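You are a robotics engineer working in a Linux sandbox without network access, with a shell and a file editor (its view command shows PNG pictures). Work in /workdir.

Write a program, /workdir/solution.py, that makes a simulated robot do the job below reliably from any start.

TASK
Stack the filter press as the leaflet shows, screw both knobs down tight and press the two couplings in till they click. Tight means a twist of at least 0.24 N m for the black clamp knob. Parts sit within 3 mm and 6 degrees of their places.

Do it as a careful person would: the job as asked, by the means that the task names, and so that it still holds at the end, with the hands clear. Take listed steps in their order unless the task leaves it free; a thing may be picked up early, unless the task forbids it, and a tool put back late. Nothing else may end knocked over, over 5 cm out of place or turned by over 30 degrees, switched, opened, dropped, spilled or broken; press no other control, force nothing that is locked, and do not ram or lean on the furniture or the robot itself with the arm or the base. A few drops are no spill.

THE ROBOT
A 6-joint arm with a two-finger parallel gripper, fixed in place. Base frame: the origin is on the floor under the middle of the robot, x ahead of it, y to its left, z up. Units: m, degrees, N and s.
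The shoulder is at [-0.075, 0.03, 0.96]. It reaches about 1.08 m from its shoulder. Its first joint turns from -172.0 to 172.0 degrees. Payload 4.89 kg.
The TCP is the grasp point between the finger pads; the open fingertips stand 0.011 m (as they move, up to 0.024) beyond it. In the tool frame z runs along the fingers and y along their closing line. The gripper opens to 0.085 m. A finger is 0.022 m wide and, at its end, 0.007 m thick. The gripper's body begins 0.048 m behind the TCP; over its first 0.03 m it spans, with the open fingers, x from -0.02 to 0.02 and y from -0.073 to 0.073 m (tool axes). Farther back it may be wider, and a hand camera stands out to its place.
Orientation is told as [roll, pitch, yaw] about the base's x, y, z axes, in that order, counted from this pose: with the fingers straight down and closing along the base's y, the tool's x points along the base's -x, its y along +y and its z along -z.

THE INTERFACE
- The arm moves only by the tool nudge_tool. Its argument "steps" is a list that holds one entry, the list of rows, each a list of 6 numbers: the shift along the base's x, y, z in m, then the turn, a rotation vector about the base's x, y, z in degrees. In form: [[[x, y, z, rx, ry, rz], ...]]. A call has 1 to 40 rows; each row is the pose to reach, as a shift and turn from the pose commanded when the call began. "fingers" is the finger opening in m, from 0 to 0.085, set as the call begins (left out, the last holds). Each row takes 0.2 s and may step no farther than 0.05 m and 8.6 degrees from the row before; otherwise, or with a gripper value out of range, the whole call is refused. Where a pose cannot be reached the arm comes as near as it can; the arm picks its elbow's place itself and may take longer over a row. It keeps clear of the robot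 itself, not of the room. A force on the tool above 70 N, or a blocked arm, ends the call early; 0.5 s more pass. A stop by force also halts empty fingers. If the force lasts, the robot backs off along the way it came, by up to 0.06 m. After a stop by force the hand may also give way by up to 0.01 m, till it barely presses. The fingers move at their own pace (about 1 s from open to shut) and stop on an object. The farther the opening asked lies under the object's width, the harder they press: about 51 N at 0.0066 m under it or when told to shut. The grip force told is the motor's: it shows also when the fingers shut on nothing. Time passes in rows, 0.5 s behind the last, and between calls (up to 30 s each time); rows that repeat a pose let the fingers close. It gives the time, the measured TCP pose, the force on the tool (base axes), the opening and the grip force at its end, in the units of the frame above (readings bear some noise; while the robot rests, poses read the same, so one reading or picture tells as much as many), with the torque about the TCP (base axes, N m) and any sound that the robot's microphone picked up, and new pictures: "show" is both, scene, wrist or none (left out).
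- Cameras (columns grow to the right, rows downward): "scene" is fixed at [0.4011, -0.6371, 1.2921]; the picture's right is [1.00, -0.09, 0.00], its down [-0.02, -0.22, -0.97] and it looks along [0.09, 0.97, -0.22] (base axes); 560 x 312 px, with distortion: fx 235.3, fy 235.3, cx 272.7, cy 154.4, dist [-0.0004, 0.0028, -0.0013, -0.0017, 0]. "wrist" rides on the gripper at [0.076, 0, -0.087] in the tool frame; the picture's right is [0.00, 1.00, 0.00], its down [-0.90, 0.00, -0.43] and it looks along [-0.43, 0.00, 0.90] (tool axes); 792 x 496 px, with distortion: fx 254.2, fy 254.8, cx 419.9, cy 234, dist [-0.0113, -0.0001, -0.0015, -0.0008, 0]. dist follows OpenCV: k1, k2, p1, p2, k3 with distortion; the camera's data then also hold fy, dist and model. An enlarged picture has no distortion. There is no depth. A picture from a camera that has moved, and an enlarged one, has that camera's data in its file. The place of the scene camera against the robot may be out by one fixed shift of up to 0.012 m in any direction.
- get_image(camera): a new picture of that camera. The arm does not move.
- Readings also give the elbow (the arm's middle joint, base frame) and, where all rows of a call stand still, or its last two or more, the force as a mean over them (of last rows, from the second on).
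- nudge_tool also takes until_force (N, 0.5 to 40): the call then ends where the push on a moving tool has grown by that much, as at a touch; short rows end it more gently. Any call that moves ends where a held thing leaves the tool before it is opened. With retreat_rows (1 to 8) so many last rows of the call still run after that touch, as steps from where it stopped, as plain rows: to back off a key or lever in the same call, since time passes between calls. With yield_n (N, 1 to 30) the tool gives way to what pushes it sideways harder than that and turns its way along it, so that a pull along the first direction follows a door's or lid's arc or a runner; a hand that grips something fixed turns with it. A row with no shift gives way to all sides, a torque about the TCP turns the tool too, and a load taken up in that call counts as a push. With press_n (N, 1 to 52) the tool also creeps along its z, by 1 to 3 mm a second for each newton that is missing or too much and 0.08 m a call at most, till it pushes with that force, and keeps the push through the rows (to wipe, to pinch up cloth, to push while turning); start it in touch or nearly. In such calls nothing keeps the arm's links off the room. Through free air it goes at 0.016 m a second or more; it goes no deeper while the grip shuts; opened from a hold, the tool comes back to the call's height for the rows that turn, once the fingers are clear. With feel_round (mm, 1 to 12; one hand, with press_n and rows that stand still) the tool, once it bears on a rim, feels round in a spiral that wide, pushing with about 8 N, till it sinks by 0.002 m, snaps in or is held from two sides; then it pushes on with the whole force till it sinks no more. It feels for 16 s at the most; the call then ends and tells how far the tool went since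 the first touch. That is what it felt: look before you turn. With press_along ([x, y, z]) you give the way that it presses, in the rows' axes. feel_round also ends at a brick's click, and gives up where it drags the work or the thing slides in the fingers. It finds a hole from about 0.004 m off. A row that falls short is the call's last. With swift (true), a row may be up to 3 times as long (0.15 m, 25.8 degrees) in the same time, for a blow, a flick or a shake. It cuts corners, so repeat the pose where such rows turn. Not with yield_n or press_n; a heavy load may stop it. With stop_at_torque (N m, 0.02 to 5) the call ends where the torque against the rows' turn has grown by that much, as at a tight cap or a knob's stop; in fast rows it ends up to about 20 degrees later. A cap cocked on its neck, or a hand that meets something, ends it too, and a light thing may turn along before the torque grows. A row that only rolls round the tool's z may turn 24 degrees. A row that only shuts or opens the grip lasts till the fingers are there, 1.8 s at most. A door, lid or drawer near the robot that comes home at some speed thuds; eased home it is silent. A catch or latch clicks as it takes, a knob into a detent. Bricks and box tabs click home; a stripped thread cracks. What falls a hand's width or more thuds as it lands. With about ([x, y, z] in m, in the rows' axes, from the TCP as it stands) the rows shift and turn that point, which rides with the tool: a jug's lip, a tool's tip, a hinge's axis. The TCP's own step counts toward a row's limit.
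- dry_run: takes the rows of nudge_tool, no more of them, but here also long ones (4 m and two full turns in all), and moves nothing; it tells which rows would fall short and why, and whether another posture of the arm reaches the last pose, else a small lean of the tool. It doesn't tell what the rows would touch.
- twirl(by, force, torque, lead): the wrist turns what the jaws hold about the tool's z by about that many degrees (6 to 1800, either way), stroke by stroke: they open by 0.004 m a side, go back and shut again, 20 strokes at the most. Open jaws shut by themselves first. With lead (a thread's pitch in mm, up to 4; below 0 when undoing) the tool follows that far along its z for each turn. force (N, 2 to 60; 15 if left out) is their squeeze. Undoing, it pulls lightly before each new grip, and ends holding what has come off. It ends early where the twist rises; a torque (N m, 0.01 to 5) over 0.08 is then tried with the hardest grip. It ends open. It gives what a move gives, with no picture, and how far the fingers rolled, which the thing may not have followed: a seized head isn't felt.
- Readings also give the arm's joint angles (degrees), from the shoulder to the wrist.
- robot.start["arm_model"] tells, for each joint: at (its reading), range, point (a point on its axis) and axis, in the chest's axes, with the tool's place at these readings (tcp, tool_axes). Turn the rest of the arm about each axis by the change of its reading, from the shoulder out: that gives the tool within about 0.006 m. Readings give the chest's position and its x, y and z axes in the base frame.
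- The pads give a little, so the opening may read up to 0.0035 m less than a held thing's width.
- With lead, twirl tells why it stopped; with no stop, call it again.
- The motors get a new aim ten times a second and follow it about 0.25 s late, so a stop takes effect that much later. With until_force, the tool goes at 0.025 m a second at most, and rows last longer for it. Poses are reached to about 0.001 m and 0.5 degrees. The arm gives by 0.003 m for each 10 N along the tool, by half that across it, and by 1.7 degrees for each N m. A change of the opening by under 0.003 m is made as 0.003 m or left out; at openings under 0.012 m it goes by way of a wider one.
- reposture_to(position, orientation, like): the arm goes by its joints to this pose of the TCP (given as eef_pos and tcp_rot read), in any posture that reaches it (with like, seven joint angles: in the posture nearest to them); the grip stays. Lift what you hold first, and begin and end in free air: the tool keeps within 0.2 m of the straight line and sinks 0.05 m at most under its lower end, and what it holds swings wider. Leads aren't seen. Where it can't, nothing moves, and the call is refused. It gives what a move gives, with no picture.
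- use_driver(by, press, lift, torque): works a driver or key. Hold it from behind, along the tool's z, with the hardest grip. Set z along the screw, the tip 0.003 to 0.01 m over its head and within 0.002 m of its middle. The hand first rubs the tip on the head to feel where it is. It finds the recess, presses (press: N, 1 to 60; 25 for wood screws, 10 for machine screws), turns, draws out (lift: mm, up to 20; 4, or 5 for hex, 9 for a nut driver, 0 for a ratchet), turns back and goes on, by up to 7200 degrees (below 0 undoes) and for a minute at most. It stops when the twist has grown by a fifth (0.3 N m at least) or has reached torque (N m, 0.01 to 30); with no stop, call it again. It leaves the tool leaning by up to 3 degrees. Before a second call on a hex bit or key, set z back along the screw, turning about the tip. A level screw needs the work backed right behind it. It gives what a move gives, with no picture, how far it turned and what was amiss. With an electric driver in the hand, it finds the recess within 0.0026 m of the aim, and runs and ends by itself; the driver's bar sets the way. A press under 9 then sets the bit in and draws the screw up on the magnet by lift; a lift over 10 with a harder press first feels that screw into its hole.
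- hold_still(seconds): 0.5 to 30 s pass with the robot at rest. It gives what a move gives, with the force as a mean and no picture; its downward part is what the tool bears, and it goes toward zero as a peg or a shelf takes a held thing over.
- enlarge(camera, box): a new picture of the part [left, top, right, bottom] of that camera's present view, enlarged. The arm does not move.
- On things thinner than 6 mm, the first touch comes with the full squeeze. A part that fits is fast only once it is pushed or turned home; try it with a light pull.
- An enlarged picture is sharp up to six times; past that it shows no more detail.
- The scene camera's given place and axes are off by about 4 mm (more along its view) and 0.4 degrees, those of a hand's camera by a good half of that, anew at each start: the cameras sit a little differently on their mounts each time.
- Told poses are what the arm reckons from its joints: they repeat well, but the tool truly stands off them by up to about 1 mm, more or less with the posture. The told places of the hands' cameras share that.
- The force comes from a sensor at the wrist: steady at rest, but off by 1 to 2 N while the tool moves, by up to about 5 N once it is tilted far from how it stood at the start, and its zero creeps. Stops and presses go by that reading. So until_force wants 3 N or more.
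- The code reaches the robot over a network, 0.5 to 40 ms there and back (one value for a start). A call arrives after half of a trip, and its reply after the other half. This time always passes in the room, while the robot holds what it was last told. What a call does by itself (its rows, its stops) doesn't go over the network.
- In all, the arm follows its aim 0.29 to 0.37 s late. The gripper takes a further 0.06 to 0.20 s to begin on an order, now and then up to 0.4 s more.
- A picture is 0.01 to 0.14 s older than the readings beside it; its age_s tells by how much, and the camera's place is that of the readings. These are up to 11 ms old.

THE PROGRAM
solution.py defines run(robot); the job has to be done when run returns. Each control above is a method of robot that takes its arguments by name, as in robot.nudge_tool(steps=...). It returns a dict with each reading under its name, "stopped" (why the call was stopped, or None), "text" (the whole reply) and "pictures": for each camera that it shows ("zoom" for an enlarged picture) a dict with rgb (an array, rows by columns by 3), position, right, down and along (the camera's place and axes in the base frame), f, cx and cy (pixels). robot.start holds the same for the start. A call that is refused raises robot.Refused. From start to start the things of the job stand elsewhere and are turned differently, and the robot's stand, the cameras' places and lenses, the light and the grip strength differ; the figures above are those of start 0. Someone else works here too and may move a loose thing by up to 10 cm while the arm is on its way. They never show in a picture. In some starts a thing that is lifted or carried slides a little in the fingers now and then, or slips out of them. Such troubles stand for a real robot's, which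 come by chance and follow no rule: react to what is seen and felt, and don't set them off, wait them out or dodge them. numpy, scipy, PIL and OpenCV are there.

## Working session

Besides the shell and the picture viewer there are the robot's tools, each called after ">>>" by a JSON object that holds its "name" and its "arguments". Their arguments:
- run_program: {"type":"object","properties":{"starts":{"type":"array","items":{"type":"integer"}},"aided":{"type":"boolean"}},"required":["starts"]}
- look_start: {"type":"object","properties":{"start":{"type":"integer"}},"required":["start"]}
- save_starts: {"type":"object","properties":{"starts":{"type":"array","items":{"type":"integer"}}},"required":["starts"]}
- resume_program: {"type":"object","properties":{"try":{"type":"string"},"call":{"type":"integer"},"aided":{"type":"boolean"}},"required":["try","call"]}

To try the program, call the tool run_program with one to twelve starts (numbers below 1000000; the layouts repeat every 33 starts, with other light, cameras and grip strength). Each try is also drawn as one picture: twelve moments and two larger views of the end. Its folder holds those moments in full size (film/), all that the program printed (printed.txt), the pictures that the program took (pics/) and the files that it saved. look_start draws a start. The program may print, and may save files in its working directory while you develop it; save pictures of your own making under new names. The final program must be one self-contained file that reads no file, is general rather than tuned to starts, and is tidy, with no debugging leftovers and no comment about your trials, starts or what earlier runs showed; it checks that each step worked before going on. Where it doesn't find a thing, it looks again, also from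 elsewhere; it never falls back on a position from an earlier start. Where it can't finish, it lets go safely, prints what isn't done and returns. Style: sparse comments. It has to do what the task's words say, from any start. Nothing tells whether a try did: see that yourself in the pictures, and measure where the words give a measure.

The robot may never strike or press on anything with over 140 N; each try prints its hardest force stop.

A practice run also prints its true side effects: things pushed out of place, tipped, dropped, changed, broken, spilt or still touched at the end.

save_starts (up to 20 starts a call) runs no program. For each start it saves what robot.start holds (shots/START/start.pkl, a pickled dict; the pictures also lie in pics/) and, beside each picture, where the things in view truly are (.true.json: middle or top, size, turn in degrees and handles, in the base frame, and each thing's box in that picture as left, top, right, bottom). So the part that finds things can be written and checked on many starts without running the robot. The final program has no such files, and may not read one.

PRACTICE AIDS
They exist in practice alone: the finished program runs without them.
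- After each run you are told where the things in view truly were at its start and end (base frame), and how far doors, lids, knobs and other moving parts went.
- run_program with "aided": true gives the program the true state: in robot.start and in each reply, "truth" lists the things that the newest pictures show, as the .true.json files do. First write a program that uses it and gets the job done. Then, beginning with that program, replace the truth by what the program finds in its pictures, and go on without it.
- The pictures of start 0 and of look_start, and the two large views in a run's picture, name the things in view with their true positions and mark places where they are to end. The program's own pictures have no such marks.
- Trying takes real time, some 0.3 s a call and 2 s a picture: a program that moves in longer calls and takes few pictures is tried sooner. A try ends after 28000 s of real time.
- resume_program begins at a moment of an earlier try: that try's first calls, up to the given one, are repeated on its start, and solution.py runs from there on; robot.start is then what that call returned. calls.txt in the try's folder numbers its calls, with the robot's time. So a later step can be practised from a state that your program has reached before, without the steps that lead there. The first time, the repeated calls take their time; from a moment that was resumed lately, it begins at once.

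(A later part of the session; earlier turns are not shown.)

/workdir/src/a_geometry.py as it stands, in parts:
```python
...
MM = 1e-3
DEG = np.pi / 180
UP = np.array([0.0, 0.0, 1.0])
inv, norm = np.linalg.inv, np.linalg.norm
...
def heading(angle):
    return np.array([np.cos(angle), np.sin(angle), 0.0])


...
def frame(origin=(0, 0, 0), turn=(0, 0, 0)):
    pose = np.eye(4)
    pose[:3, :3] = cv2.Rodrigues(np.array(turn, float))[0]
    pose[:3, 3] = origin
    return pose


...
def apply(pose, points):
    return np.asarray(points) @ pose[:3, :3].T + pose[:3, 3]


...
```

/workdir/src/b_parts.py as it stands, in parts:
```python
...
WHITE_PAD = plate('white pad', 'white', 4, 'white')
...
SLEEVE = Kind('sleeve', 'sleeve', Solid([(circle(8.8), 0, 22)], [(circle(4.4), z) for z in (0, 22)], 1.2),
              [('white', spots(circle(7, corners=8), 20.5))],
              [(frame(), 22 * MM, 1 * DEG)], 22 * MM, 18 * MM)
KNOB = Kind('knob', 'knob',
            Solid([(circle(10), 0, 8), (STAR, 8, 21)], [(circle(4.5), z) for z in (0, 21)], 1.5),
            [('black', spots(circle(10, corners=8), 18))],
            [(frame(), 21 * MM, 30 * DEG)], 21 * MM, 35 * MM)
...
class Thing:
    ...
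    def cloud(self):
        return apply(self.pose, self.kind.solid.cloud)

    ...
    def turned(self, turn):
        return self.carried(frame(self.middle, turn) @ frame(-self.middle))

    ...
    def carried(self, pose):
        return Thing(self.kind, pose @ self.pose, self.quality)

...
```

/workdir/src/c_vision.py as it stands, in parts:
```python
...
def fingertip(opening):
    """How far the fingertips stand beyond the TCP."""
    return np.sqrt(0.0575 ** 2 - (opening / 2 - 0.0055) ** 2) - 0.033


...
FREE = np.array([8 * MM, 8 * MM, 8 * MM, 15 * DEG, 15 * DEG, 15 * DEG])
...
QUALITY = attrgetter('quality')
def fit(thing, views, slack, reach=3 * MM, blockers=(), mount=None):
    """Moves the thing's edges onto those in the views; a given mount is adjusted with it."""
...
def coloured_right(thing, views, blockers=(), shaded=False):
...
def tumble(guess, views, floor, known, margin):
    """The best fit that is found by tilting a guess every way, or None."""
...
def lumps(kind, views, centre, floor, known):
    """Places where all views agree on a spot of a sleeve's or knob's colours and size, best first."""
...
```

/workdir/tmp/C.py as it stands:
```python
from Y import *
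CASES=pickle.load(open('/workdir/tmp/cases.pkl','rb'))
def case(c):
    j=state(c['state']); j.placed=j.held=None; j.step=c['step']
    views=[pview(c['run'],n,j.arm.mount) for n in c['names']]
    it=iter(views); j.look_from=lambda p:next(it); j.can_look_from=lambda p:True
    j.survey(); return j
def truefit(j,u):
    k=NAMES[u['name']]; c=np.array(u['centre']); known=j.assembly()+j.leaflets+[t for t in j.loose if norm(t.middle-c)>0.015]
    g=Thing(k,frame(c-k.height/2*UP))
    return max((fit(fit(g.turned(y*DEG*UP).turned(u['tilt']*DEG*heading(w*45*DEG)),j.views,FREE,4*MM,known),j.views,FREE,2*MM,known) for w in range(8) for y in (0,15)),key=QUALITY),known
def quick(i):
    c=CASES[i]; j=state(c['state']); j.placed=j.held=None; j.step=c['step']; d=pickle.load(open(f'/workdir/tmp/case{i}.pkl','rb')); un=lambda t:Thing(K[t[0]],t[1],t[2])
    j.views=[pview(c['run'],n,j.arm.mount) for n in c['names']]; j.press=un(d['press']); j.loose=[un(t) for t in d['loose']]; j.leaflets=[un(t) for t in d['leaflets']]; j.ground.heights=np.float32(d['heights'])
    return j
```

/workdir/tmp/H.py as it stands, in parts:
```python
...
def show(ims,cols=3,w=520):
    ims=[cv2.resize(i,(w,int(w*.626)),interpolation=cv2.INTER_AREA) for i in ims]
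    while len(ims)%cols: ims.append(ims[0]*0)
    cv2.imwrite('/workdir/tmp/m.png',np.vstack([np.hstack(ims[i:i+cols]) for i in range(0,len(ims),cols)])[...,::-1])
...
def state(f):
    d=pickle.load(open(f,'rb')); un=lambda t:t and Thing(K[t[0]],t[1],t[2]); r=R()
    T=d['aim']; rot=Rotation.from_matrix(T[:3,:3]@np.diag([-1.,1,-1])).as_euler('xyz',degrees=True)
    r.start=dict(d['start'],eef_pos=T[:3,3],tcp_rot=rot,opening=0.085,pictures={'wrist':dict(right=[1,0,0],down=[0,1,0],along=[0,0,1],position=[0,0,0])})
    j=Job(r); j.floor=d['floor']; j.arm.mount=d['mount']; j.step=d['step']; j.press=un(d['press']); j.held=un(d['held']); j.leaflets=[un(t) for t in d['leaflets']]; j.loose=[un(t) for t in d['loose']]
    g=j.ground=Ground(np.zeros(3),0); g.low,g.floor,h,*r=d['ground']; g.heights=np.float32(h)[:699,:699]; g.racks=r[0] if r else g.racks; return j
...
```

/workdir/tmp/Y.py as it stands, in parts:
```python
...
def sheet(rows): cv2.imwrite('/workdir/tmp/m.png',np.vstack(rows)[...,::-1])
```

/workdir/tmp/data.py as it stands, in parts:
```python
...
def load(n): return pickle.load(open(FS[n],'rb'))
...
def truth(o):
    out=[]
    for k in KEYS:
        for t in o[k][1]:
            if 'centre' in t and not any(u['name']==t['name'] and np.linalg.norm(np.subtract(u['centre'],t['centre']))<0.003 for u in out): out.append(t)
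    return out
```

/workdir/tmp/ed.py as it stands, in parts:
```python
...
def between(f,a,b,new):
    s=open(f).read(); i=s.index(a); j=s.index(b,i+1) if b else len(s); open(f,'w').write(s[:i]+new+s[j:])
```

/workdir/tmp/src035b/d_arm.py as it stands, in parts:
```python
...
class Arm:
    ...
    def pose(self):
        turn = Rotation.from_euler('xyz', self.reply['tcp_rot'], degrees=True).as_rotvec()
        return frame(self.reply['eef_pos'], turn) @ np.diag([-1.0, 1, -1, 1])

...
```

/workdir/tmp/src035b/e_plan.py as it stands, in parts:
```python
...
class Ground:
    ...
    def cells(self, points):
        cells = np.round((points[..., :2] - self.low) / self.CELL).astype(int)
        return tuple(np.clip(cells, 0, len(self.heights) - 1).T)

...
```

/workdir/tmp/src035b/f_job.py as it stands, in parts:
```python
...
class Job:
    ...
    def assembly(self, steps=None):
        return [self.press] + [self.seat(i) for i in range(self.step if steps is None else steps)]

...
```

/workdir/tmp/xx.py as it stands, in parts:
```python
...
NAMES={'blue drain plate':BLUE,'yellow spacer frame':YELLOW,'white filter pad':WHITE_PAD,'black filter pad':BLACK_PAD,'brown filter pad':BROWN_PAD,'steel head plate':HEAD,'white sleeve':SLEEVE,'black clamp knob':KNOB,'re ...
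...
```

```bash
cd /workdir/tmp; export OMP_NUM_THREADS=1; python3 - <<'E'
from ed import *
b='/workdir/src/b_parts.py'; c='/workdir/src/c_vision.py'; f='/workdir/src/f_job.py'
between(c,"def tumble(","def lumps(",'''def tumble(guess, views, floor, known, margin):
    """The best fit that is found by tilting a guess every way, or None."""
    kind, fits = guess.kind, []
    tilts = (45, 90, 135, 175) if kind is KNOB else (90,) if kind is SLEEVE else (18, 36)
    turns = [0 * UP] + [tilt * DEG * heading(way * 45 * DEG) for tilt in tilts for way in range(8)]
    for _ in range(1 + 2 * (kind in (SLEEVE, KNOB))):
        if kind in (SLEEVE, KNOB):
            middle = np.mean([thing.middle for thing in fits[-4:] or [guess]], 0)
            guess = Thing(kind, frame(middle - kind.height / 2 * UP))
        starts = [guess.turned(turn) for turn in turns]
        starts = [start.carried(frame(max(0, floor - start.cloud[:, 2].min()) * UP)) for start in starts]
        fits = sorted(fits + [fit(start, views, FREE, 8 * MM, known) for start in starts], key=QUALITY)
        if fits[-1].quality < 0.4 or fits[-1].quality > 0.7:
            break
    fits = [fit(thing, views, FREE, 3 * MM, known) for thing in fits[-4:]]
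    return max((thing for thing in fits
                if thing.quality > kind.match + margin and thing.cloud[:, 2].min() > floor - 4 * MM
                and coloured_right(thing, views, known, shaded=True) and not any(map(thing.overlaps, known))),
               key=QUALITY, default=None)


''')
E
cat > t38.py <<'E'
from C import *
for i in range(int(sys.argv[1]),len(CASES),2):
    c=CASES[i]; u=c['u']; k=NAMES[u['name']]
    j=quick(i); at=np.array(u['centre']); known=j.assembly()+j.leaflets+[t for t in j.loose if norm(t.middle-at)>0.015]
    G=lumps(k,j.views,j.press.middle,j.floor,known)[:12]
    for n,g in enumerate(G):
        if norm(g.middle-at)<0.025:
            t0=time.time(); t=tumble(g,j.views,j.floor,known,-0.2)
            print(c['run'][1:],c['call'],k.name,u['tilt'],'rank',n,((g.middle-at)*1e3).round(),t and (round(norm(t.middle-at)*1e3),round(t.tilt/DEG),round(float(t.quality),2)),'t%.0f'%(time.time()-t0),flush=True); break
    else: print(c['run'],c['call'],'no lump')
E
time (timeout 570 python3 t38.py 0 >o1.txt 2>&1 & timeout 570 python3 t38.py 1 > o2.txt 2>&1; wait); sort o1.txt o2.txt
```

```text
34_start27 444 sleeve 90 rank 0 [ 1. -1.  9.] (2, 88, 0.7) t2
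34_start27 492 sleeve 90 rank 0 [ 2. -1.  9.] (3, 77, 0.72) t1
34_start27 507 sleeve 90 rank 0 [ 1. -0.  2.] (1, 90, 0.68) t2
34_start32 509 sleeve 90 rank 0 [3. 1. 2.] (2, 86, 0.73) t1
34_start32 556 sleeve 90 rank 0 [3. 1. 2.] (2, 87, 0.79) t1
34_start32 577 sleeve 90 rank 0 [3. 1. 2.] (2, 94, 0.75) t1
35_start12 596 knob 180 rank 0 [-3. -1. -0.] (1, 179, 0.81) t3
35_start12 617 knob 180 rank 0 [-7.  3. -0.] (1, 178, 0.8) t3
35_start12 638 knob 180 rank 0 [-3. -1.  7.] (1, 179, 0.82) t3
35_start16 717 sleeve 90 rank 0 [1. 1. 9.] (4, 72, 0.69) t1
35_start16 738 sleeve 90 rank 0 [1. 1. 9.] (4, 106, 0.69) t2
35_start17 443 sleeve 90 rank 0 [-2.  2.  2.] (2, 94, 0.69) t3
35_start17 464 sleeve 90 rank 0 [-2.  1.  2.] (2, 91, 0.7) t3
35_start17 485 sleeve 90 rank 0 [-6.  1.  2.] (3, 85, 0.71) t1
35_start17 606 knob 152 rank 0 [1. 4. 6.] (1, 154, 0.77) t3
35_start17 656 knob 152 rank 0 [-3.  5.  6.] (1, 154, 0.76) t4
35_start17 677 knob 152 rank 0 [-3.  5.  6.] (1, 154, 0.71) t6
35_start18 367 sleeve 90 rank 6 [ 4. -4.  3.] (5, 68, 0.72) t2
35_start18 387 sleeve 90 rank 1 [ 7. -7.  3.] (4, 87, 0.72) t2
35_start18 434 sleeve 90 rank 3 [ 3. -3.  3.] (4, 94, 0.68) t2
35_start18 656 knob 42 rank 0 [-2.  0.  4.] (4, 42, 0.86) t3
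35_start19 684 knob 180 rank 0 [0. 1. 7.] (1, 179, 0.79) t3
35_start19 705 knob 180 rank 1 [ 0.  5. -0.] (1, 179, 0.76) t4
35_start19 726 knob 180 rank 4 [ 0.  8. -0.] (2, 179, 0.74) t3
35_start2 539 knob 180 rank 0 [-5. -7. -1.] (2, 178, 0.72) t5
35_start2 560 knob 180 rank 0 [-5. -7.  6.] (1, 178, 0.77) t3
35_start2 581 knob 180 rank 0 [-5. -4. -1.] (2, 178, 0.73) t5
35_start22 437 sleeve 90 rank 0 [ 4. -1.  2.] (1, 86, 0.68) t3
35_start22 484 sleeve 90 rank 0 [ 4. -2.  2.] (0, 90, 0.71) t1
35_start22 554 sleeve 90 rank 0 [2. 1. 2.] (2, 98, 0.68) t3
35_start22 575 sleeve 90 rank 0 [2. 1. 2.] (1, 87, 0.69) t2
35_start22 596 sleeve 90 rank 0 [2. 0. 2.] (1, 90, 0.71) t1
35_start23 574 knob 90 rank 0 [-0.  0. -1.] (2, 89, 0.8) t4
35_start23 624 knob 90 rank 0 [-0. -0. -1.] (2, 91, 0.8) t3
35_start23 645 knob 90 rank 0 [-0. -0. -8.] (1, 90, 0.8) t4
35_start24 525 knob 164 rank 9 [ 0.  9. -5.] (2, 164, 0.82) t7
35_start24 546 knob 164 rank 1 [-3.  5.  2.] (2, 165, 0.78) t3
35_start24 567 knob 164 rank 0 [ 1.  9. -5.] (2, 164, 0.88) t2
35_start25 576 knob 42 rank 0 [1. 1. 2.] (1, 40, 0.76) t3
35_start25 597 knob 42 rank 0 [ 1.  2. -5.] (1, 42, 0.76) t3
35_start25 618 knob 42 rank 0 [1. 1. 2.] (1, 41, 0.74) t4
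35_start8 521 knob 90 rank 0 [ 0.  1. -9.] (2, 90, 0.72) t3
35_start8 542 knob 90 rank 2 [-7.  0.  5.] (2, 90, 0.85) t3
35_start8 563 knob 90 rank 0 [-0.  1. -9.] (2, 90, 0.78) t4
real	2m17.396s
user	4m16.142s
sys	0m2.773s
```

```bash
cd /workdir; sed -n 44,50p runs/035_start19/log.txt | cut -c1-250; sed -n '186,192p' runs/035_start19/calls.txt | cut -c1-250; echo; grep -n -B7 -A1 "TROUBLE" runs/035_start22/log.txt | grep -v "changed by as much" | sed -n '1,200p' | cut -c1-220 | tail -75
```

```text
#183 t370 s2 survey cpu 19 leaflets [0.98] loose 14/14 yel0.94 yel0.92 yel0.92 blu0.93 blu0.89 bla0.66 bro0.82 hea0.73 sle0.76 sle0.65 kno0.73 kno0.72 gre0.61 red0.66
--- #183 fit_next 2 yellow frame
#187   measure yellow frame q0.95 d=[-0.24  0.25  0.15] r=[ 0.    0.   -0.02] err [-0.16  0.19  0.02]
      #190 nudge_tool stop=stopped in row 8: the force on the tool changed by as much as was aske [] p=[0.808, 0.1612, 0.7654] F=[-0.8, 0.2, 1.1] open=0.0724 
#190 t412 s2 lower short 4.0 F=[-0.8  0.2  1.1] d=[0.16 0.01 3.97] r=[-0.19 -0.12 -0.14]
TROUBLE something is in the way of the yellow frame
--- #190 take_stock 2 yellow frame
186 407.9 s get_image
187 407.9 s enlarge
188 409.0 s nudge_tool
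189 410.0 s nudge_tool
190 412.3 s nudge_tool
191 413.9 s nudge_tool
192 415.8 s nudge_tool

109:TROUBLE the fingers missed the head plate
110---- #348 take_stock 9 head plate
--
130---- #407 fit_next 10 sleeve
131-#411   measure sleeve q0.93 d=[ 0.45 -0.05  0.  ] r=[ 0.    0.   -1.98] err [-0.39  0.19 -0.36]
132-#414 t699 s10 lower short 0.0 F=[ 0.2 -0.6 -0.7] d=[-0.71 -0.49 -0.65] r=[-0.09 -0.11  0.01]
133-#418 t704 s10 measure_held sleeve q0.66 d=[ 0.   -0.2  -0.03] r=[ 0.04  1.62 -0.02] err [-0.37 -0.15 -0.34]
134-#418 t704 s10 pick_up sleeve direct=True opening=0.0173 F=27.1 lean=0 askew=0
135-#420 INJECT sleeve at press frame [-222.89 -150.75  185.07]
136-      #421 nudge_tool stop=None ['heard: thud'] p=[0.5895, 0.2512, 0.9491] F=[0.2, -1.0, -1.2] open=0.0291 
137:TROUBLE injected drop
138---- #421 take_stock 10 sleeve
--
148-#454 t783 s10 pick_up sleeve direct=True opening=0.0166 F=22.2 lean=0 askew=0
149-#458 t790 s10 measure_held sleeve q0.57 d=[ 0.   -0.04  0.07] r=[-0.    0.26  0.01] err [ 0.   -0.22  0.08]
150-#461 t795 s10 lower short 0.0 F=[-0.3 -1.  -1.5] d=[ 0.26 -0.21  0.36] r=[0.15 0.55 0.03]
151-#461 t795 s10 insert 
152-#467   measure press q0.80 d=[0.   0.04 0.  ] r=[0.   0.   0.01] 
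153-#469 t802 s10 sight q0.99 off [ 0.25 -0.12 -0.2 ] err [-0.44 -0.21  0.44] seat err [-0.69 -0.1   0.64]
154---- #469 fit_next 11 sleeve
155:TROUBLE no sleeve is in sight and within reach
156---- #469 take_stock 11 sleeve
--
178-#524 t905 s11 put_down 
179-#528   measure sleeve q0.93 d=[ 2.39 -0.85  0.  ] r=[ 0.   -0.   -1.84] err [ 2.71 -0.74 -1.36]
180-#531 t915 s11 lower short 0.0 F=[-0.2 -0.7 -1.3] d=[ 0.29 -0.96 -0.15] r=[ 0.24 -0.27  0.33]
181-#535 t919 s11 measure_held sleeve q0.80 d=[ 0.   -0.89  0.37] r=[-0.11  1.61  0.13] err [ 0.03  0.39 -0.53]
182-#535 t919 s11 pick_up sleeve direct=True opening=0.0179 F=27.9 lean=0 askew=0
183-#537 INJECT sleeve at press frame [-128.92 -125.78  191.94]
184-      #538 nudge_tool stop=None ['heard: thud'] p=[0.6449, 0.36, 0.9527] F=[-0.2, -0.8, -1.4] open=0.0301 
185:TROUBLE injected drop
186---- #538 take_stock 11 sleeve
187-#554 t952 s11 survey cpu 13 leaflets [1.0] loose 4/5 kno0.78 kno0.77 gre0.58 red0.72
188-   UNKNOWN {'name': 'white sleeve', 'centre': [0.577, 0.331, 0.748], 'size': [0.018, 0.018, 0.022], 'yaw': 59.0, 'tilt': 90}
189-#558   measure press q0.87 d=[ 0.46 -0.43  0.  ] r=[ 0.   0.  -0.2] 
190-#560 t971 s11 sight NONE seat err [ 63.03 -63.85   0.64]
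191-#560 STRAYS missing ['sleeve'] cpu 11 []
192---- #560 fit_next 11 sleeve
193:TROUBLE no sleeve is in sight and within reach
194---- #560 take_stock 11 sleeve
195-#575 t1007 s11 survey cpu 13 leaflets [0.98] loose 4/5 kno0.78 kno0.78 gre0.62 red0.70
196-   UNKNOWN {'name': 'white sleeve', 'centre': [0.577, 0.331, 0.748], 'size': [0.018, 0.018, 0.022], 'yaw': 59.0, 'tilt': 90}
197-#579   measure press q0.85 d=[ 0.27 -0.27  0.  ] r=[0.   0.   0.04] 
198-#581 t1026 s11 sight NONE seat err [ 62.78 -63.93   0.64]
199-#581 STRAYS missing ['sleeve'] cpu 13 []
200---- #581 fit_next 11 sleeve
201:TROUBLE no sleeve is in sight and within reach
202---- #581 take_stock 11 sleeve
--
204-   UNKNOWN {'name': 'white sleeve', 'centre': [0.577, 0.331, 0.748], 'size': [0.018, 0.018, 0.022], 'yaw': 59.0, 'tilt': 90}
205-#600   measure press q0.81 d=[ 0.1  -0.19  0.  ] r=[0.   0.   0.09] 
206-#602 t1081 s11 sight NONE seat err [ 63.13 -64.04   0.64]
207-#602 STRAYS missing ['sleeve'] cpu 43 ['sleeve q0.66 tilt 90 at [575.93 330.99 748.63] err [-1.07 -0.01  0.63] true tilt 90']
208-#606   measure sleeve q0.58 d=[0.57 1.24 0.  ] r=[ 0.   -0.    2.92] err [-0.79  0.75  0.63]
210-#609 t1122 s11 lower short 15.4 F=[-0.2 -1.3 -0.2] d=[ 0.39  0.35 15.37] r=[ 0.03 -0.14  0.17]
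211:TROUBLE something is in the way of the sleeve
212---- #609 take_stock 11 sleeve
--
214-   UNKNOWN {'name': 'white sleeve', 'centre': [0.577, 0.331, 0.748], 'size': [0.018, 0.018, 0.022], 'yaw': 59.0, 'tilt': 90}
215-#629   measure press q0.85 d=[ 0.43 -0.6   0.  ] r=[ 0.    0.   -0.12] 
216-#631 t1171 s11 sight NONE seat err [ 62.79 -63.95   0.64]
217-#631 STRAYS missing ['sleeve'] cpu 13 ['sleeve q0.65 tilt 90 at [575.08 331.97 748.6 ] err [-1.92  0.97  0.6 ] true tilt 90']
218-#635   measure sleeve q0.84 d=[ 1.21 -1.06  0.  ] r=[-0.    0.    2.22] err [-0.49  0.27  0.6 ]
220-#638 t1197 s11 lower short 3.9 F=[ 0.6 -4.5 -0.4] d=[ 0.96 -0.3   3.91] r=[-0.2   0.18  0.18]
221:TROUBLE something is in the way of the sleeve
222---- #638 take_stock 11 sleeve
--
224-   UNKNOWN {'name': 'white sleeve', 'centre': [0.577, 0.331, 0.748], 'size': [0.018, 0.018, 0.022], 'yaw': 59.0, 'tilt': 90}
225-#658   measure press q0.87 d=[-0.19  0.1   0.  ] r=[ 0.    0.   -0.01] 
226-#660 t1242 s11 sight NONE seat err [ 62.58 -63.75   0.64]
227-#660 STRAYS missing ['sleeve'] cpu 14 ['sleeve q0.69 tilt 90 at [575.86 332.06 748.6 ] err [-1.14  1.06  0.6 ] true tilt 90']
228-#664   measure sleeve q0.82 d=[ 0.73 -0.93  0.  ] r=[-0.   -0.    1.22] err [-0.29  0.33  0.6 ]
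230-#667 t1269 s11 lower short 6.9 F=[ 0.7 -4.   0.1] d=[ 0.18 -0.14  6.92] r=[ 0.05  0.26 -0.11]
231:TROUBLE something is in the way of the sleeve
232-end 671 1277.6 1968.3952090740204
```

```bash
cd /workdir; grep -n -B5 "TROUBLE" runs/035_start16/log.txt | grep -v "take_stock\|^--$" | cut -c1-210 | grep -B5 "missed the white\|sleeve" | head -70
```

```text
43-#181   measure press q0.87 d=[-0.51 -0.39  0.  ] r=[0.   0.   0.09] 
44-#183 t370 s1 sight NONE seat err [-115.58  155.43   32.6 ]
45-#183 STRAYS missing ['white pad'] cpu 19 ['white pad q0.92 tilt 21 at [774.33 278.48 751.72] err [-0.67  0.48 -3.28] true tilt 21']
46-#187   measure white pad q1.00 d=[-0.12 -0.05  2.99] r=[0.06 0.32 0.32] err [-0.78  0.43 -0.29]
47-#190 t401 s1 lower short 0.0 F=[ 0.2 -0.2  0.8] d=[-0.1  -0.09  0.14] r=[ 0.15  0.07 -0.09]
48:TROUBLE the fingers missed the white pad
50-#208 t433 s1 survey cpu 24 leaflets [1.0] loose 15/15 whi0.61 yel0.98 yel0.96 yel0.90 blu0.98 blu0.94 bla0.77 bro0.86 hea0.92 sle0.81 sle0.73 kno0.87 kno0.83 gre0.75 red0.78
51-#208 STRAYS missing [] cpu 22 ['white pad q0.92 tilt 20 at [774.92 278.3  751.35] err [-0.08  0.3  -3.65] true tilt 21']
52-#212   measure white pad q1.00 d=[ 0.41 -0.12  2.95] r=[ 0.6  -0.27  0.24] err [ 0.32  0.17 -0.71]
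53-#215 t476 s1 lower short 0.0 F=[-0.2 -1.3  1.3] d=[ 0.23 -0.66  1.03] r=[-0.23 -0.11  0.07]
54:TROUBLE the fingers missed the white pad
58-#237   measure press q0.84 d=[-0.55 -0.41  0.  ] r=[ 0.    0.   -0.22] 
59-#239 t537 s1 sight NONE seat err [-116.68  155.43   32.6 ]
60-#239 STRAYS missing ['white pad'] cpu 19 ['white pad q0.92 tilt 21 at [776.33 278.05 751.65] err [ 0.33  0.05 -3.35] true tilt 21']
61-#243   measure white pad q1.00 d=[ 0.2  -0.03  2.84] r=[-0.33 -0.47  0.12] err [ 0.51  0.02 -0.51]
62-#246 t569 s1 lower short 0.0 F=[-0.1 -0.8  1.8] d=[ 0.51 -0.3   0.98] r=[-0.22  0.07  0.14]
63:TROUBLE the fingers missed the white pad
--
194-#600 t1221 s8 measure_held yellow frame q0.94 d=[-0.39  0.23  0.1 ] r=[-0.01 -0.14 -0.1 ] err [-0.37 -0.02 -0.44]
195-#600 t1221 s8 pick_up yellow frame direct=True opening=0.056 F=27.3 lean=0 askew=0
196-#601 INJECT yellow frame at press frame [-109.02  299.15   55.37]
197:TROUBLE injected drop
229-#694 t1382 s10 lower short 0.0 F=[ 0.1 -0.3  0.1] d=[-0.49  0.28 -0.41] r=[-0.01 -0.4   0.26]
230-#698 t1387 s10 measure_held sleeve q0.83 d=[0.   0.25 0.22] r=[-0.21  1.62  0.01] err [ 0.31  0.42 -0.92]
231-#698 t1387 s10 pick_up sleeve direct=True opening=0.018 F=31.1 lean=0 askew=0
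232-#700 INJECT sleeve at press frame [-130.02  -28.21  193.01]
233-      #701 nudge_tool stop=None ['heard: thud, thud'] p=[0.6126, 0.3909, 0.9532] F=[0.2, -0.5, -0.7] open=0.03 
234:TROUBLE injected drop
236-#717 t1422 s10 survey cpu 12 leaflets [1.0] loose 5/6 sle0.79 kno0.89 kno0.85 gre0.74 red0.80
237-   UNKNOWN {'name': 'white sleeve', 'centre': [0.762, 0.347, 0.748], 'size': [0.018, 0.018, 0.022], 'yaw': -57.0, 'tilt': 90}
238-#721   measure press q0.82 d=[ 0.05 -0.59  0.  ] r=[0.   0.   0.02] 
239-#723 t1440 s10 sight NONE seat err [-134.23  118.17  124.6 ]
240-#723 STRAYS missing ['sleeve'] cpu 13 ['sleeve q0.73 tilt 47 at [1194.04  110.84  753.65] FALSE']
241:TROUBLE the sleeve is out of reach
245-#742   measure press q0.82 d=[-0.68  0.07  0.  ] r=[0.   0.   0.07] 
246-#744 t1495 s10 sight NONE seat err [-134.3   118.33  124.6 ]
247-#744 STRAYS missing ['sleeve'] cpu 14 ['sleeve q0.69 tilt 74 at [763.64 346.34 751.31] err [ 1.64 -0.66  3.31] true tilt 90']
248-#749   measure sleeve q0.58 d=[-0.47  1.21  0.  ] r=[-0.   -0.    3.49] err [0.84 1.1  3.31]
249-#752 t1525 s10 lower short 0.0 F=[ 0.7 -0.6  0.1] d=[-0.28 -0.25 -0.47] r=[ 0.27  0.12 -0.03]
250:TROUBLE the sleeve is not in the fingers as it should be
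257-      #775 nudge_tool stop=stopped in row 8: the force on the tool changed by as much as was aske [] p=[0.6917, 0.1727, 0.7659] F=[-0.4, -1.7, 1.4] open=0.0164 
258-#775 t1576 s10 lower short 3.3 F=[-0.4 -1.7  1.4] d=[-0.79 -0.2   3.27] r=[-0.09  0.07  0.08]
259-#777 t1579 s10 put_down 
260---- #777 fit_next 10 sleeve
261-#781   measure sleeve NONE
262:TROUBLE the sleeve is not where it was
284-#847 t1721 s11 lower short 0.0 F=[ 0.6 -0.4  0.1] d=[0.59 0.29 0.49] r=[0.  0.  0.4]
285-#851 t1725 s11 measure_held sleeve q0.85 d=[0.   0.34 0.44] r=[-0.03  1.7  -0.23] err [ 0.66  0.42 -1.04]
286-#851 t1725 s11 pick_up sleeve direct=True opening=0.018 F=29.7 lean=0 askew=0
287-#853 INJECT sleeve at press frame [-153.06 -323.64  103.36]
```

```bash
cd /workdir/tmp; export OMP_NUM_THREADS=1; cat > t39.py <<'E'
from C import *
def near_pics(run,t):
    out=[]
    for f in sorted(glob.glob(f'/workdir/runs/{run}/pics/*_wrist.json'),key=lambda s:int(s.split('/')[-1].split('_')[0])):
        p=np.array(json.load(open(f))['position'])
        if norm(p-t)<0.2: out.append(f[:-5]+'.png')
    return out
ims=[]
for run,t,n in (('035_start22',(0.577,0.331,0.748),(-3,-2,-1)),('035_start16',(0.774,0.278,0.75),None)):
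    P=near_pics(run,np.array(t)); print([p.split('/')[-1] for p in P])
    if n: ims+=[cv2.imread(P[i])[...,::-1] for i in n]
for f in sorted(glob.glob('/workdir/runs/035_start16/state0[12]*.pkl')): print(f[-8:],end=' ')
show(ims)
E
python3 t39.py; ls ../runs/035_start22/state* | tail; sed -n '40,75p' ../runs/035_start16/log.txt | cut -c1-200
```

```text
['111_wrist.png', '119_wrist.png', '289_wrist.png', '296_wrist.png', '452_wrist.png', '460_wrist.png', '539_wrist.png', '546_wrist.png', '549_wrist.png', '556_wrist.png', '564_wrist.png', '656_wrist.png', '686_wrist.png', '716_wrist.png']
['177_wrist.png', '185_wrist.png', '216_wrist.png', '243_wrist.png', '277_wrist.png', '310_wrist.png', '343_wrist.png', '351_wrist.png', '355_wrist.png', '498_wrist.png', '506_wrist.png', '613_wrist.png', '620_wrist.png', '723_wrist.png', '731_wrist.png', '801_wrist.png', '808_wrist.png', '826_wrist.png', '891_wrist.png', '955_wrist.png', '962_wrist.png', '1040_wrist.png', '1047_wrist.png', '1057_wrist.png']
0106.pkl 0122.pkl 0148.pkl 0161.pkl 0183.pkl 0192.pkl 0208.pkl 0217.pkl 0239.pkl 0248.pkl 0270.pkl 0279.pkl ../runs/035_start22/state0490.pkl
../runs/035_start22/state0507.pkl
../runs/035_start22/state0538.pkl
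../runs/035_start22/state0560.pkl
../runs/035_start22/state0581.pkl
../runs/035_start22/state0602.pkl
../runs/035_start22/state0609.pkl
../runs/035_start22/state0631.pkl
../runs/035_start22/state0638.pkl
../runs/035_start22/state0660.pkl
--- #161 take_stock 1 white pad
#177 t343 s1 survey cpu 22 leaflets [0.99] loose 14/15 yel0.97 yel0.97 yel0.97 blu0.99 blu0.94 bla0.73 bro0.84 hea0.92 sle0.80 sle0.77 kno0.88 kno0.84 gre0.73 red0.74
   UNKNOWN {'name': 'white filter pad', 'centre': [0.775, 0.278, 0.755], 'size': [0.114, 0.056, 0.004], 'yaw': -48.0, 'tilt': 21}
#181   measure press q0.87 d=[-0.51 -0.39  0.  ] r=[0.   0.   0.09] 
#183 t370 s1 sight NONE seat err [-115.58  155.43   32.6 ]
#183 STRAYS missing ['white pad'] cpu 19 ['white pad q0.92 tilt 21 at [774.33 278.48 751.72] err [-0.67  0.48 -3.28] true tilt 21']
#187   measure white pad q1.00 d=[-0.12 -0.05  2.99] r=[0.06 0.32 0.32] err [-0.78  0.43 -0.29]
#190 t401 s1 lower short 0.0 F=[ 0.2 -0.2  0.8] d=[-0.1  -0.09  0.14] r=[ 0.15  0.07 -0.09]
TROUBLE the fingers missed the white pad
--- #192 take_stock 1 white pad
#208 t433 s1 survey cpu 24 leaflets [1.0] loose 15/15 whi0.61 yel0.98 yel0.96 yel0.90 blu0.98 blu0.94 bla0.77 bro0.86 hea0.92 sle0.81 sle0.73 kno0.87 kno0.83 gre0.75 red0.78
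#208 STRAYS missing [] cpu 22 ['white pad q0.92 tilt 20 at [774.92 278.3  751.35] err [-0.08  0.3  -3.65] true tilt 21']
#212   measure white pad q1.00 d=[ 0.41 -0.12  2.95] r=[ 0.6  -0.27  0.24] err [ 0.32  0.17 -0.71]
#215 t476 s1 lower short 0.0 F=[-0.2 -1.3  1.3] d=[ 0.23 -0.66  1.03] r=[-0.23 -0.11  0.07]
TROUBLE the fingers missed the white pad
--- #217 take_stock 1 white pad
#233 t508 s1 survey cpu 23 leaflets [1.0] loose 14/15 yel0.96 yel0.96 yel0.96 blu0.99 blu0.97 bla0.74 bro0.82 hea0.94 sle0.77 sle0.76 kno0.87 kno0.87 gre0.73 red0.76
   UNKNOWN {'name': 'white filter pad', 'centre': [0.776, 0.278, 0.755], 'size': [0.114, 0.056, 0.004], 'yaw': -49.0, 'tilt': 21}
#237   measure press q0.84 d=[-0.55 -0.41  0.  ] r=[ 0.    0.   -0.22] 
#239 t537 s1 sight NONE seat err [-116.68  155.43   32.6 ]
#239 STRAYS missing ['white pad'] cpu 19 ['white pad q0.92 tilt 21 at [776.33 278.05 751.65] err [ 0.33  0.05 -3.35] true tilt 21']
#243   measure white pad q1.00 d=[ 0.2  -0.03  2.84] r=[-0.33 -0.47  0.12] err [ 0.51  0.02 -0.51]
#246 t569 s1 lower short 0.0 F=[-0.1 -0.8  1.8] d=[ 0.51 -0.3   0.98] r=[-0.22  0.07  0.14]
TROUBLE the fingers missed the white pad
--- #248 take_stock 1 white pad
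#264 t602 s1 survey cpu 23 leaflets [0.98] loose 14/15 yel0.98 yel0.98 yel0.97 blu0.97 blu0.93 bla0.74 bro0.86 hea0.92 sle0.81 sle0.77 kno0.88 kno0.83 gre0.71 red0.75
   UNKNOWN {'name': 'white filter pad', 'centre': [0.78, 0.278, 0.755], 'size': [0.114, 0.056, 0.004], 'yaw': -49.0, 'tilt': 21}
#268   measure press q0.86 d=[-0.1  -0.04  0.  ] r=[0.   0.   0.04] 
#270 t631 s1 sight NONE seat err [-120.43  155.53   32.6 ]
#270 STRAYS missing ['white pad'] cpu 20 ['white pad q0.94 tilt 21 at [779.35 278.21 751.44] err [-0.65  0.21 -3.56] true tilt 21']
#274   measure white pad q1.00 d=[0.1  0.09 3.04] r=[ 0.16 -0.25  0.07] err [-0.57  0.29 -0.51]
#277 t664 s1 lower short 0.0 F=[-1.7 -1.4  2.8] d=[-0.08 -0.21  1.38] r=[ 0.04  0.21 -0.12]
      #279 nudge_tool stop=stopped in row 3: the held thing left the tool; the commanded pose is  [] p=[0.7737, 0.2847, 0.7713] F=[0.5, -0.2, 1.0] open=0.0656 
TROUBLE stopped in row 3: the held thing left the tool; the commanded pose is now the measured one
--- #279 take_stock 1 white pad
#295 t695 s1 survey cpu 21 leaflets [0.99] loose 14/15 yel0.99 yel0.98 yel0.94 blu0.97 blu0.95 bla0.76 bro0.84 hea0.94 sle0.81 sle0.76 kno0.90 kno0.85 gre0.73 red0.76
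```

View /workdir/tmp/m.png

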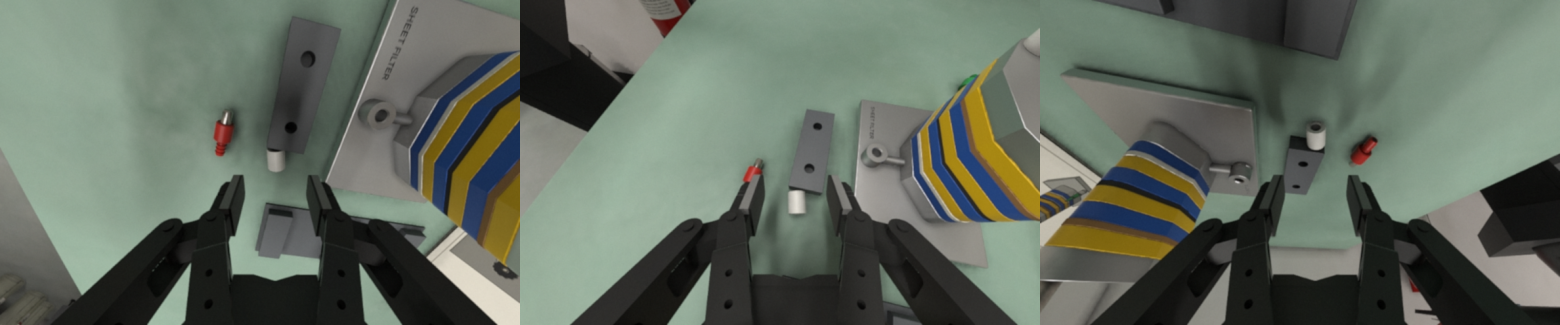

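```bash
cd /workdir/tmp; export OMP_NUM_THREADS=1; cat > t40.py <<'E'
from C import *
for n in range(0,33,3):
    T=truth(load(n)); p=next(u for u in T if 'press' in u['name'] and 'leaf' not in u['name'])
    if n==0:
        for u in T: print(u)
    j=None; P=frame(p.get('centre',p.get('top')),p['yaw']*DEG*UP)
    print(n,p['yaw'],[(u['name'],(apply(inv(P),u.get('centre',u.get('top')))*1e3).round().tolist(),round(u['yaw']-p['yaw']),u['size']) for u in T if 'rest' in u['name'] or 'block' in u['name']])
E
python3 t40.py | cut -c1-260 | grep -v "plate'\|frame'\|pad'"; cat > t41.py <<'E'
from C import *
ims=[]
for run in ('035_start22','035_start16','035_start8'):
    j=state(sorted(glob.glob(f'/workdir/runs/{run}/state*.pkl'))[0]); g=j.ground; H=g.heights
    im=np.zeros(H.shape+(3,),np.uint8); im[...,0]=np.clip(H*4000,0,255); im[H==0]=(40,90,40); im[(H>0)&(H<0.001)]=(0,0,255)
    for t in j.assembly()+j.loose: im[g.cells(t.cloud)]=255
    ims.append(cv2.resize(im[220:480,220:480],None,fx=2,fy=2,interpolation=cv2.INTER_NEAREST))
sheet([np.hstack(ims)])
E
python3 t41.py
```

```text
Traceback (most recent call last):
  File "/workdir/tmp/t40.py", line 3, in <module>
    T=truth(load(n)); p=next(u for u in T if 'press' in u['name'] and 'leaf' not in u['name'])
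                        ~~~~^^^^^^^^^^^^^^^^^^^^^^^^^^^^^^^^^^^^^^^^^^^^^^^^^^^^^^^^^^^^^^^^^^
StopIteration
```

View /workdir/tmp/m.png

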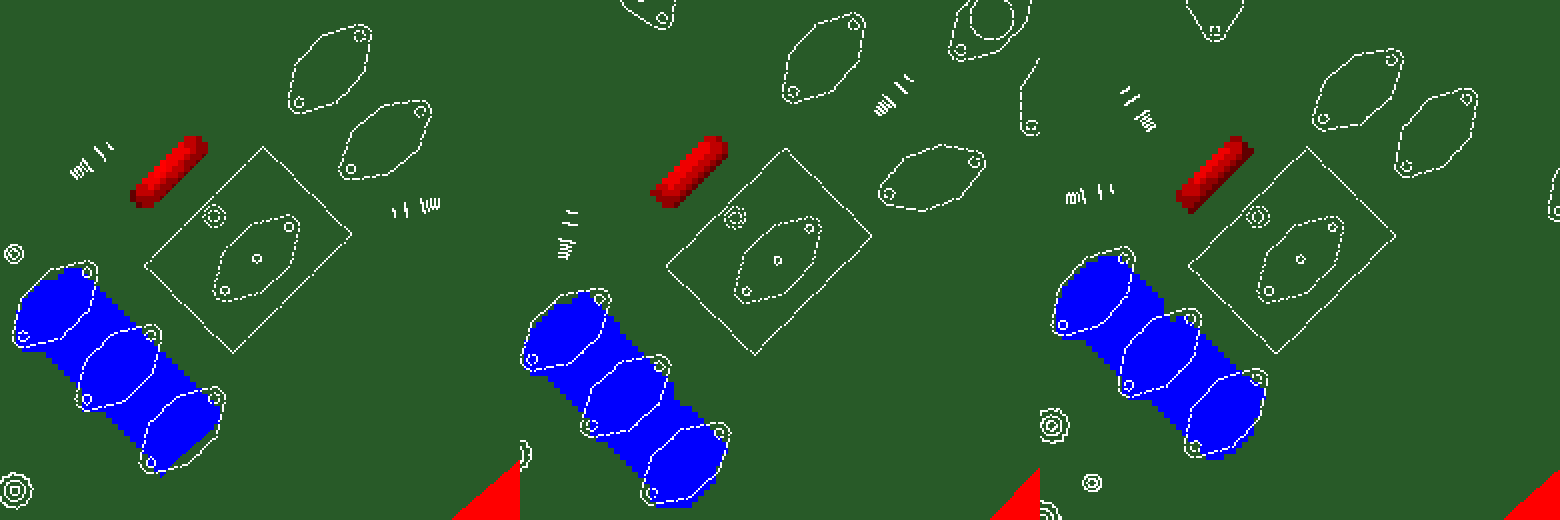

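```bash
cd /workdir/tmp; export OMP_NUM_THREADS=1; cat > t42.py <<'E'
from C import *
run='035_start16'; ims=[]
for n in (216,243,277): ims+=[cv2.imread(f'/workdir/runs/{run}/pics/{n}_wrist.png')[...,::-1]]
for n in (216,243,277): ims+=[cv2.imread(f'/workdir/runs/{run}/pics/{n+1}_zoom.png')[...,::-1]]
show(ims)
for s in (192,217,248,279):
    j=state(f'/workdir/runs/{run}/state{s:04d}.pkl'); t=next((t for t in j.loose if t.kind is WHITE_PAD),None)
    if not t: continue
    rel=inv(t.pose)@j.arm.aim
    print(s,'tilt axis',t.pose[2,:3].round(2),'tcp in part',(rel[:3,3]*1e3).round(1),'y',rel[:3,1].round(2),'z',rel[:3,2].round(2),'low',(t.cloud[:,2].min()-j.floor)*1e3, fingertip(.056),fingertip(.0686))
E
python3 t42.py; grep -n "^19[0-3] \|^21[5-8] " ../runs/035_start16/calls.txt
```

```text
192 tilt axis [0.   0.36 0.93] tcp in part [-11.2   7.2  21.2] y [-0.52 -0.85  0.  ] z [ 0.32 -0.2  -0.93] low 0.0 0.019915026221291814 0.01676755971513974
217 tilt axis [0.01 0.35 0.94] tcp in part [-9.6  6.8 21. ] y [0.52 0.86 0.  ] z [ 0.22 -0.13 -0.97] low 0.0 0.019915026221291814 0.01676755971513974
248 tilt axis [-0.01  0.36  0.93] tcp in part [-11.7   8.1  21.4] y [0.51 0.86 0.  ] z [ 0.44 -0.26 -0.86] low 0.0 0.019915026221291814 0.01676755971513974
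279 tilt axis [-0.    0.35  0.94] tcp in part [-8.7  7.  20.5] y [-0.51 -0.86 -0.  ] z [ 0.11 -0.06 -0.99] low 0.0 0.019915026221291814 0.01676755971513974
190:190 401.4 s nudge_tool
191:191 402.5 s nudge_tool
192:192 404.4 s nudge_tool
193:193 406.1 s nudge_tool
215:215 475.6 s nudge_tool
216:216 476.7 s nudge_tool
217:217 478.6 s nudge_tool
218:218 480.3 s nudge_tool
```

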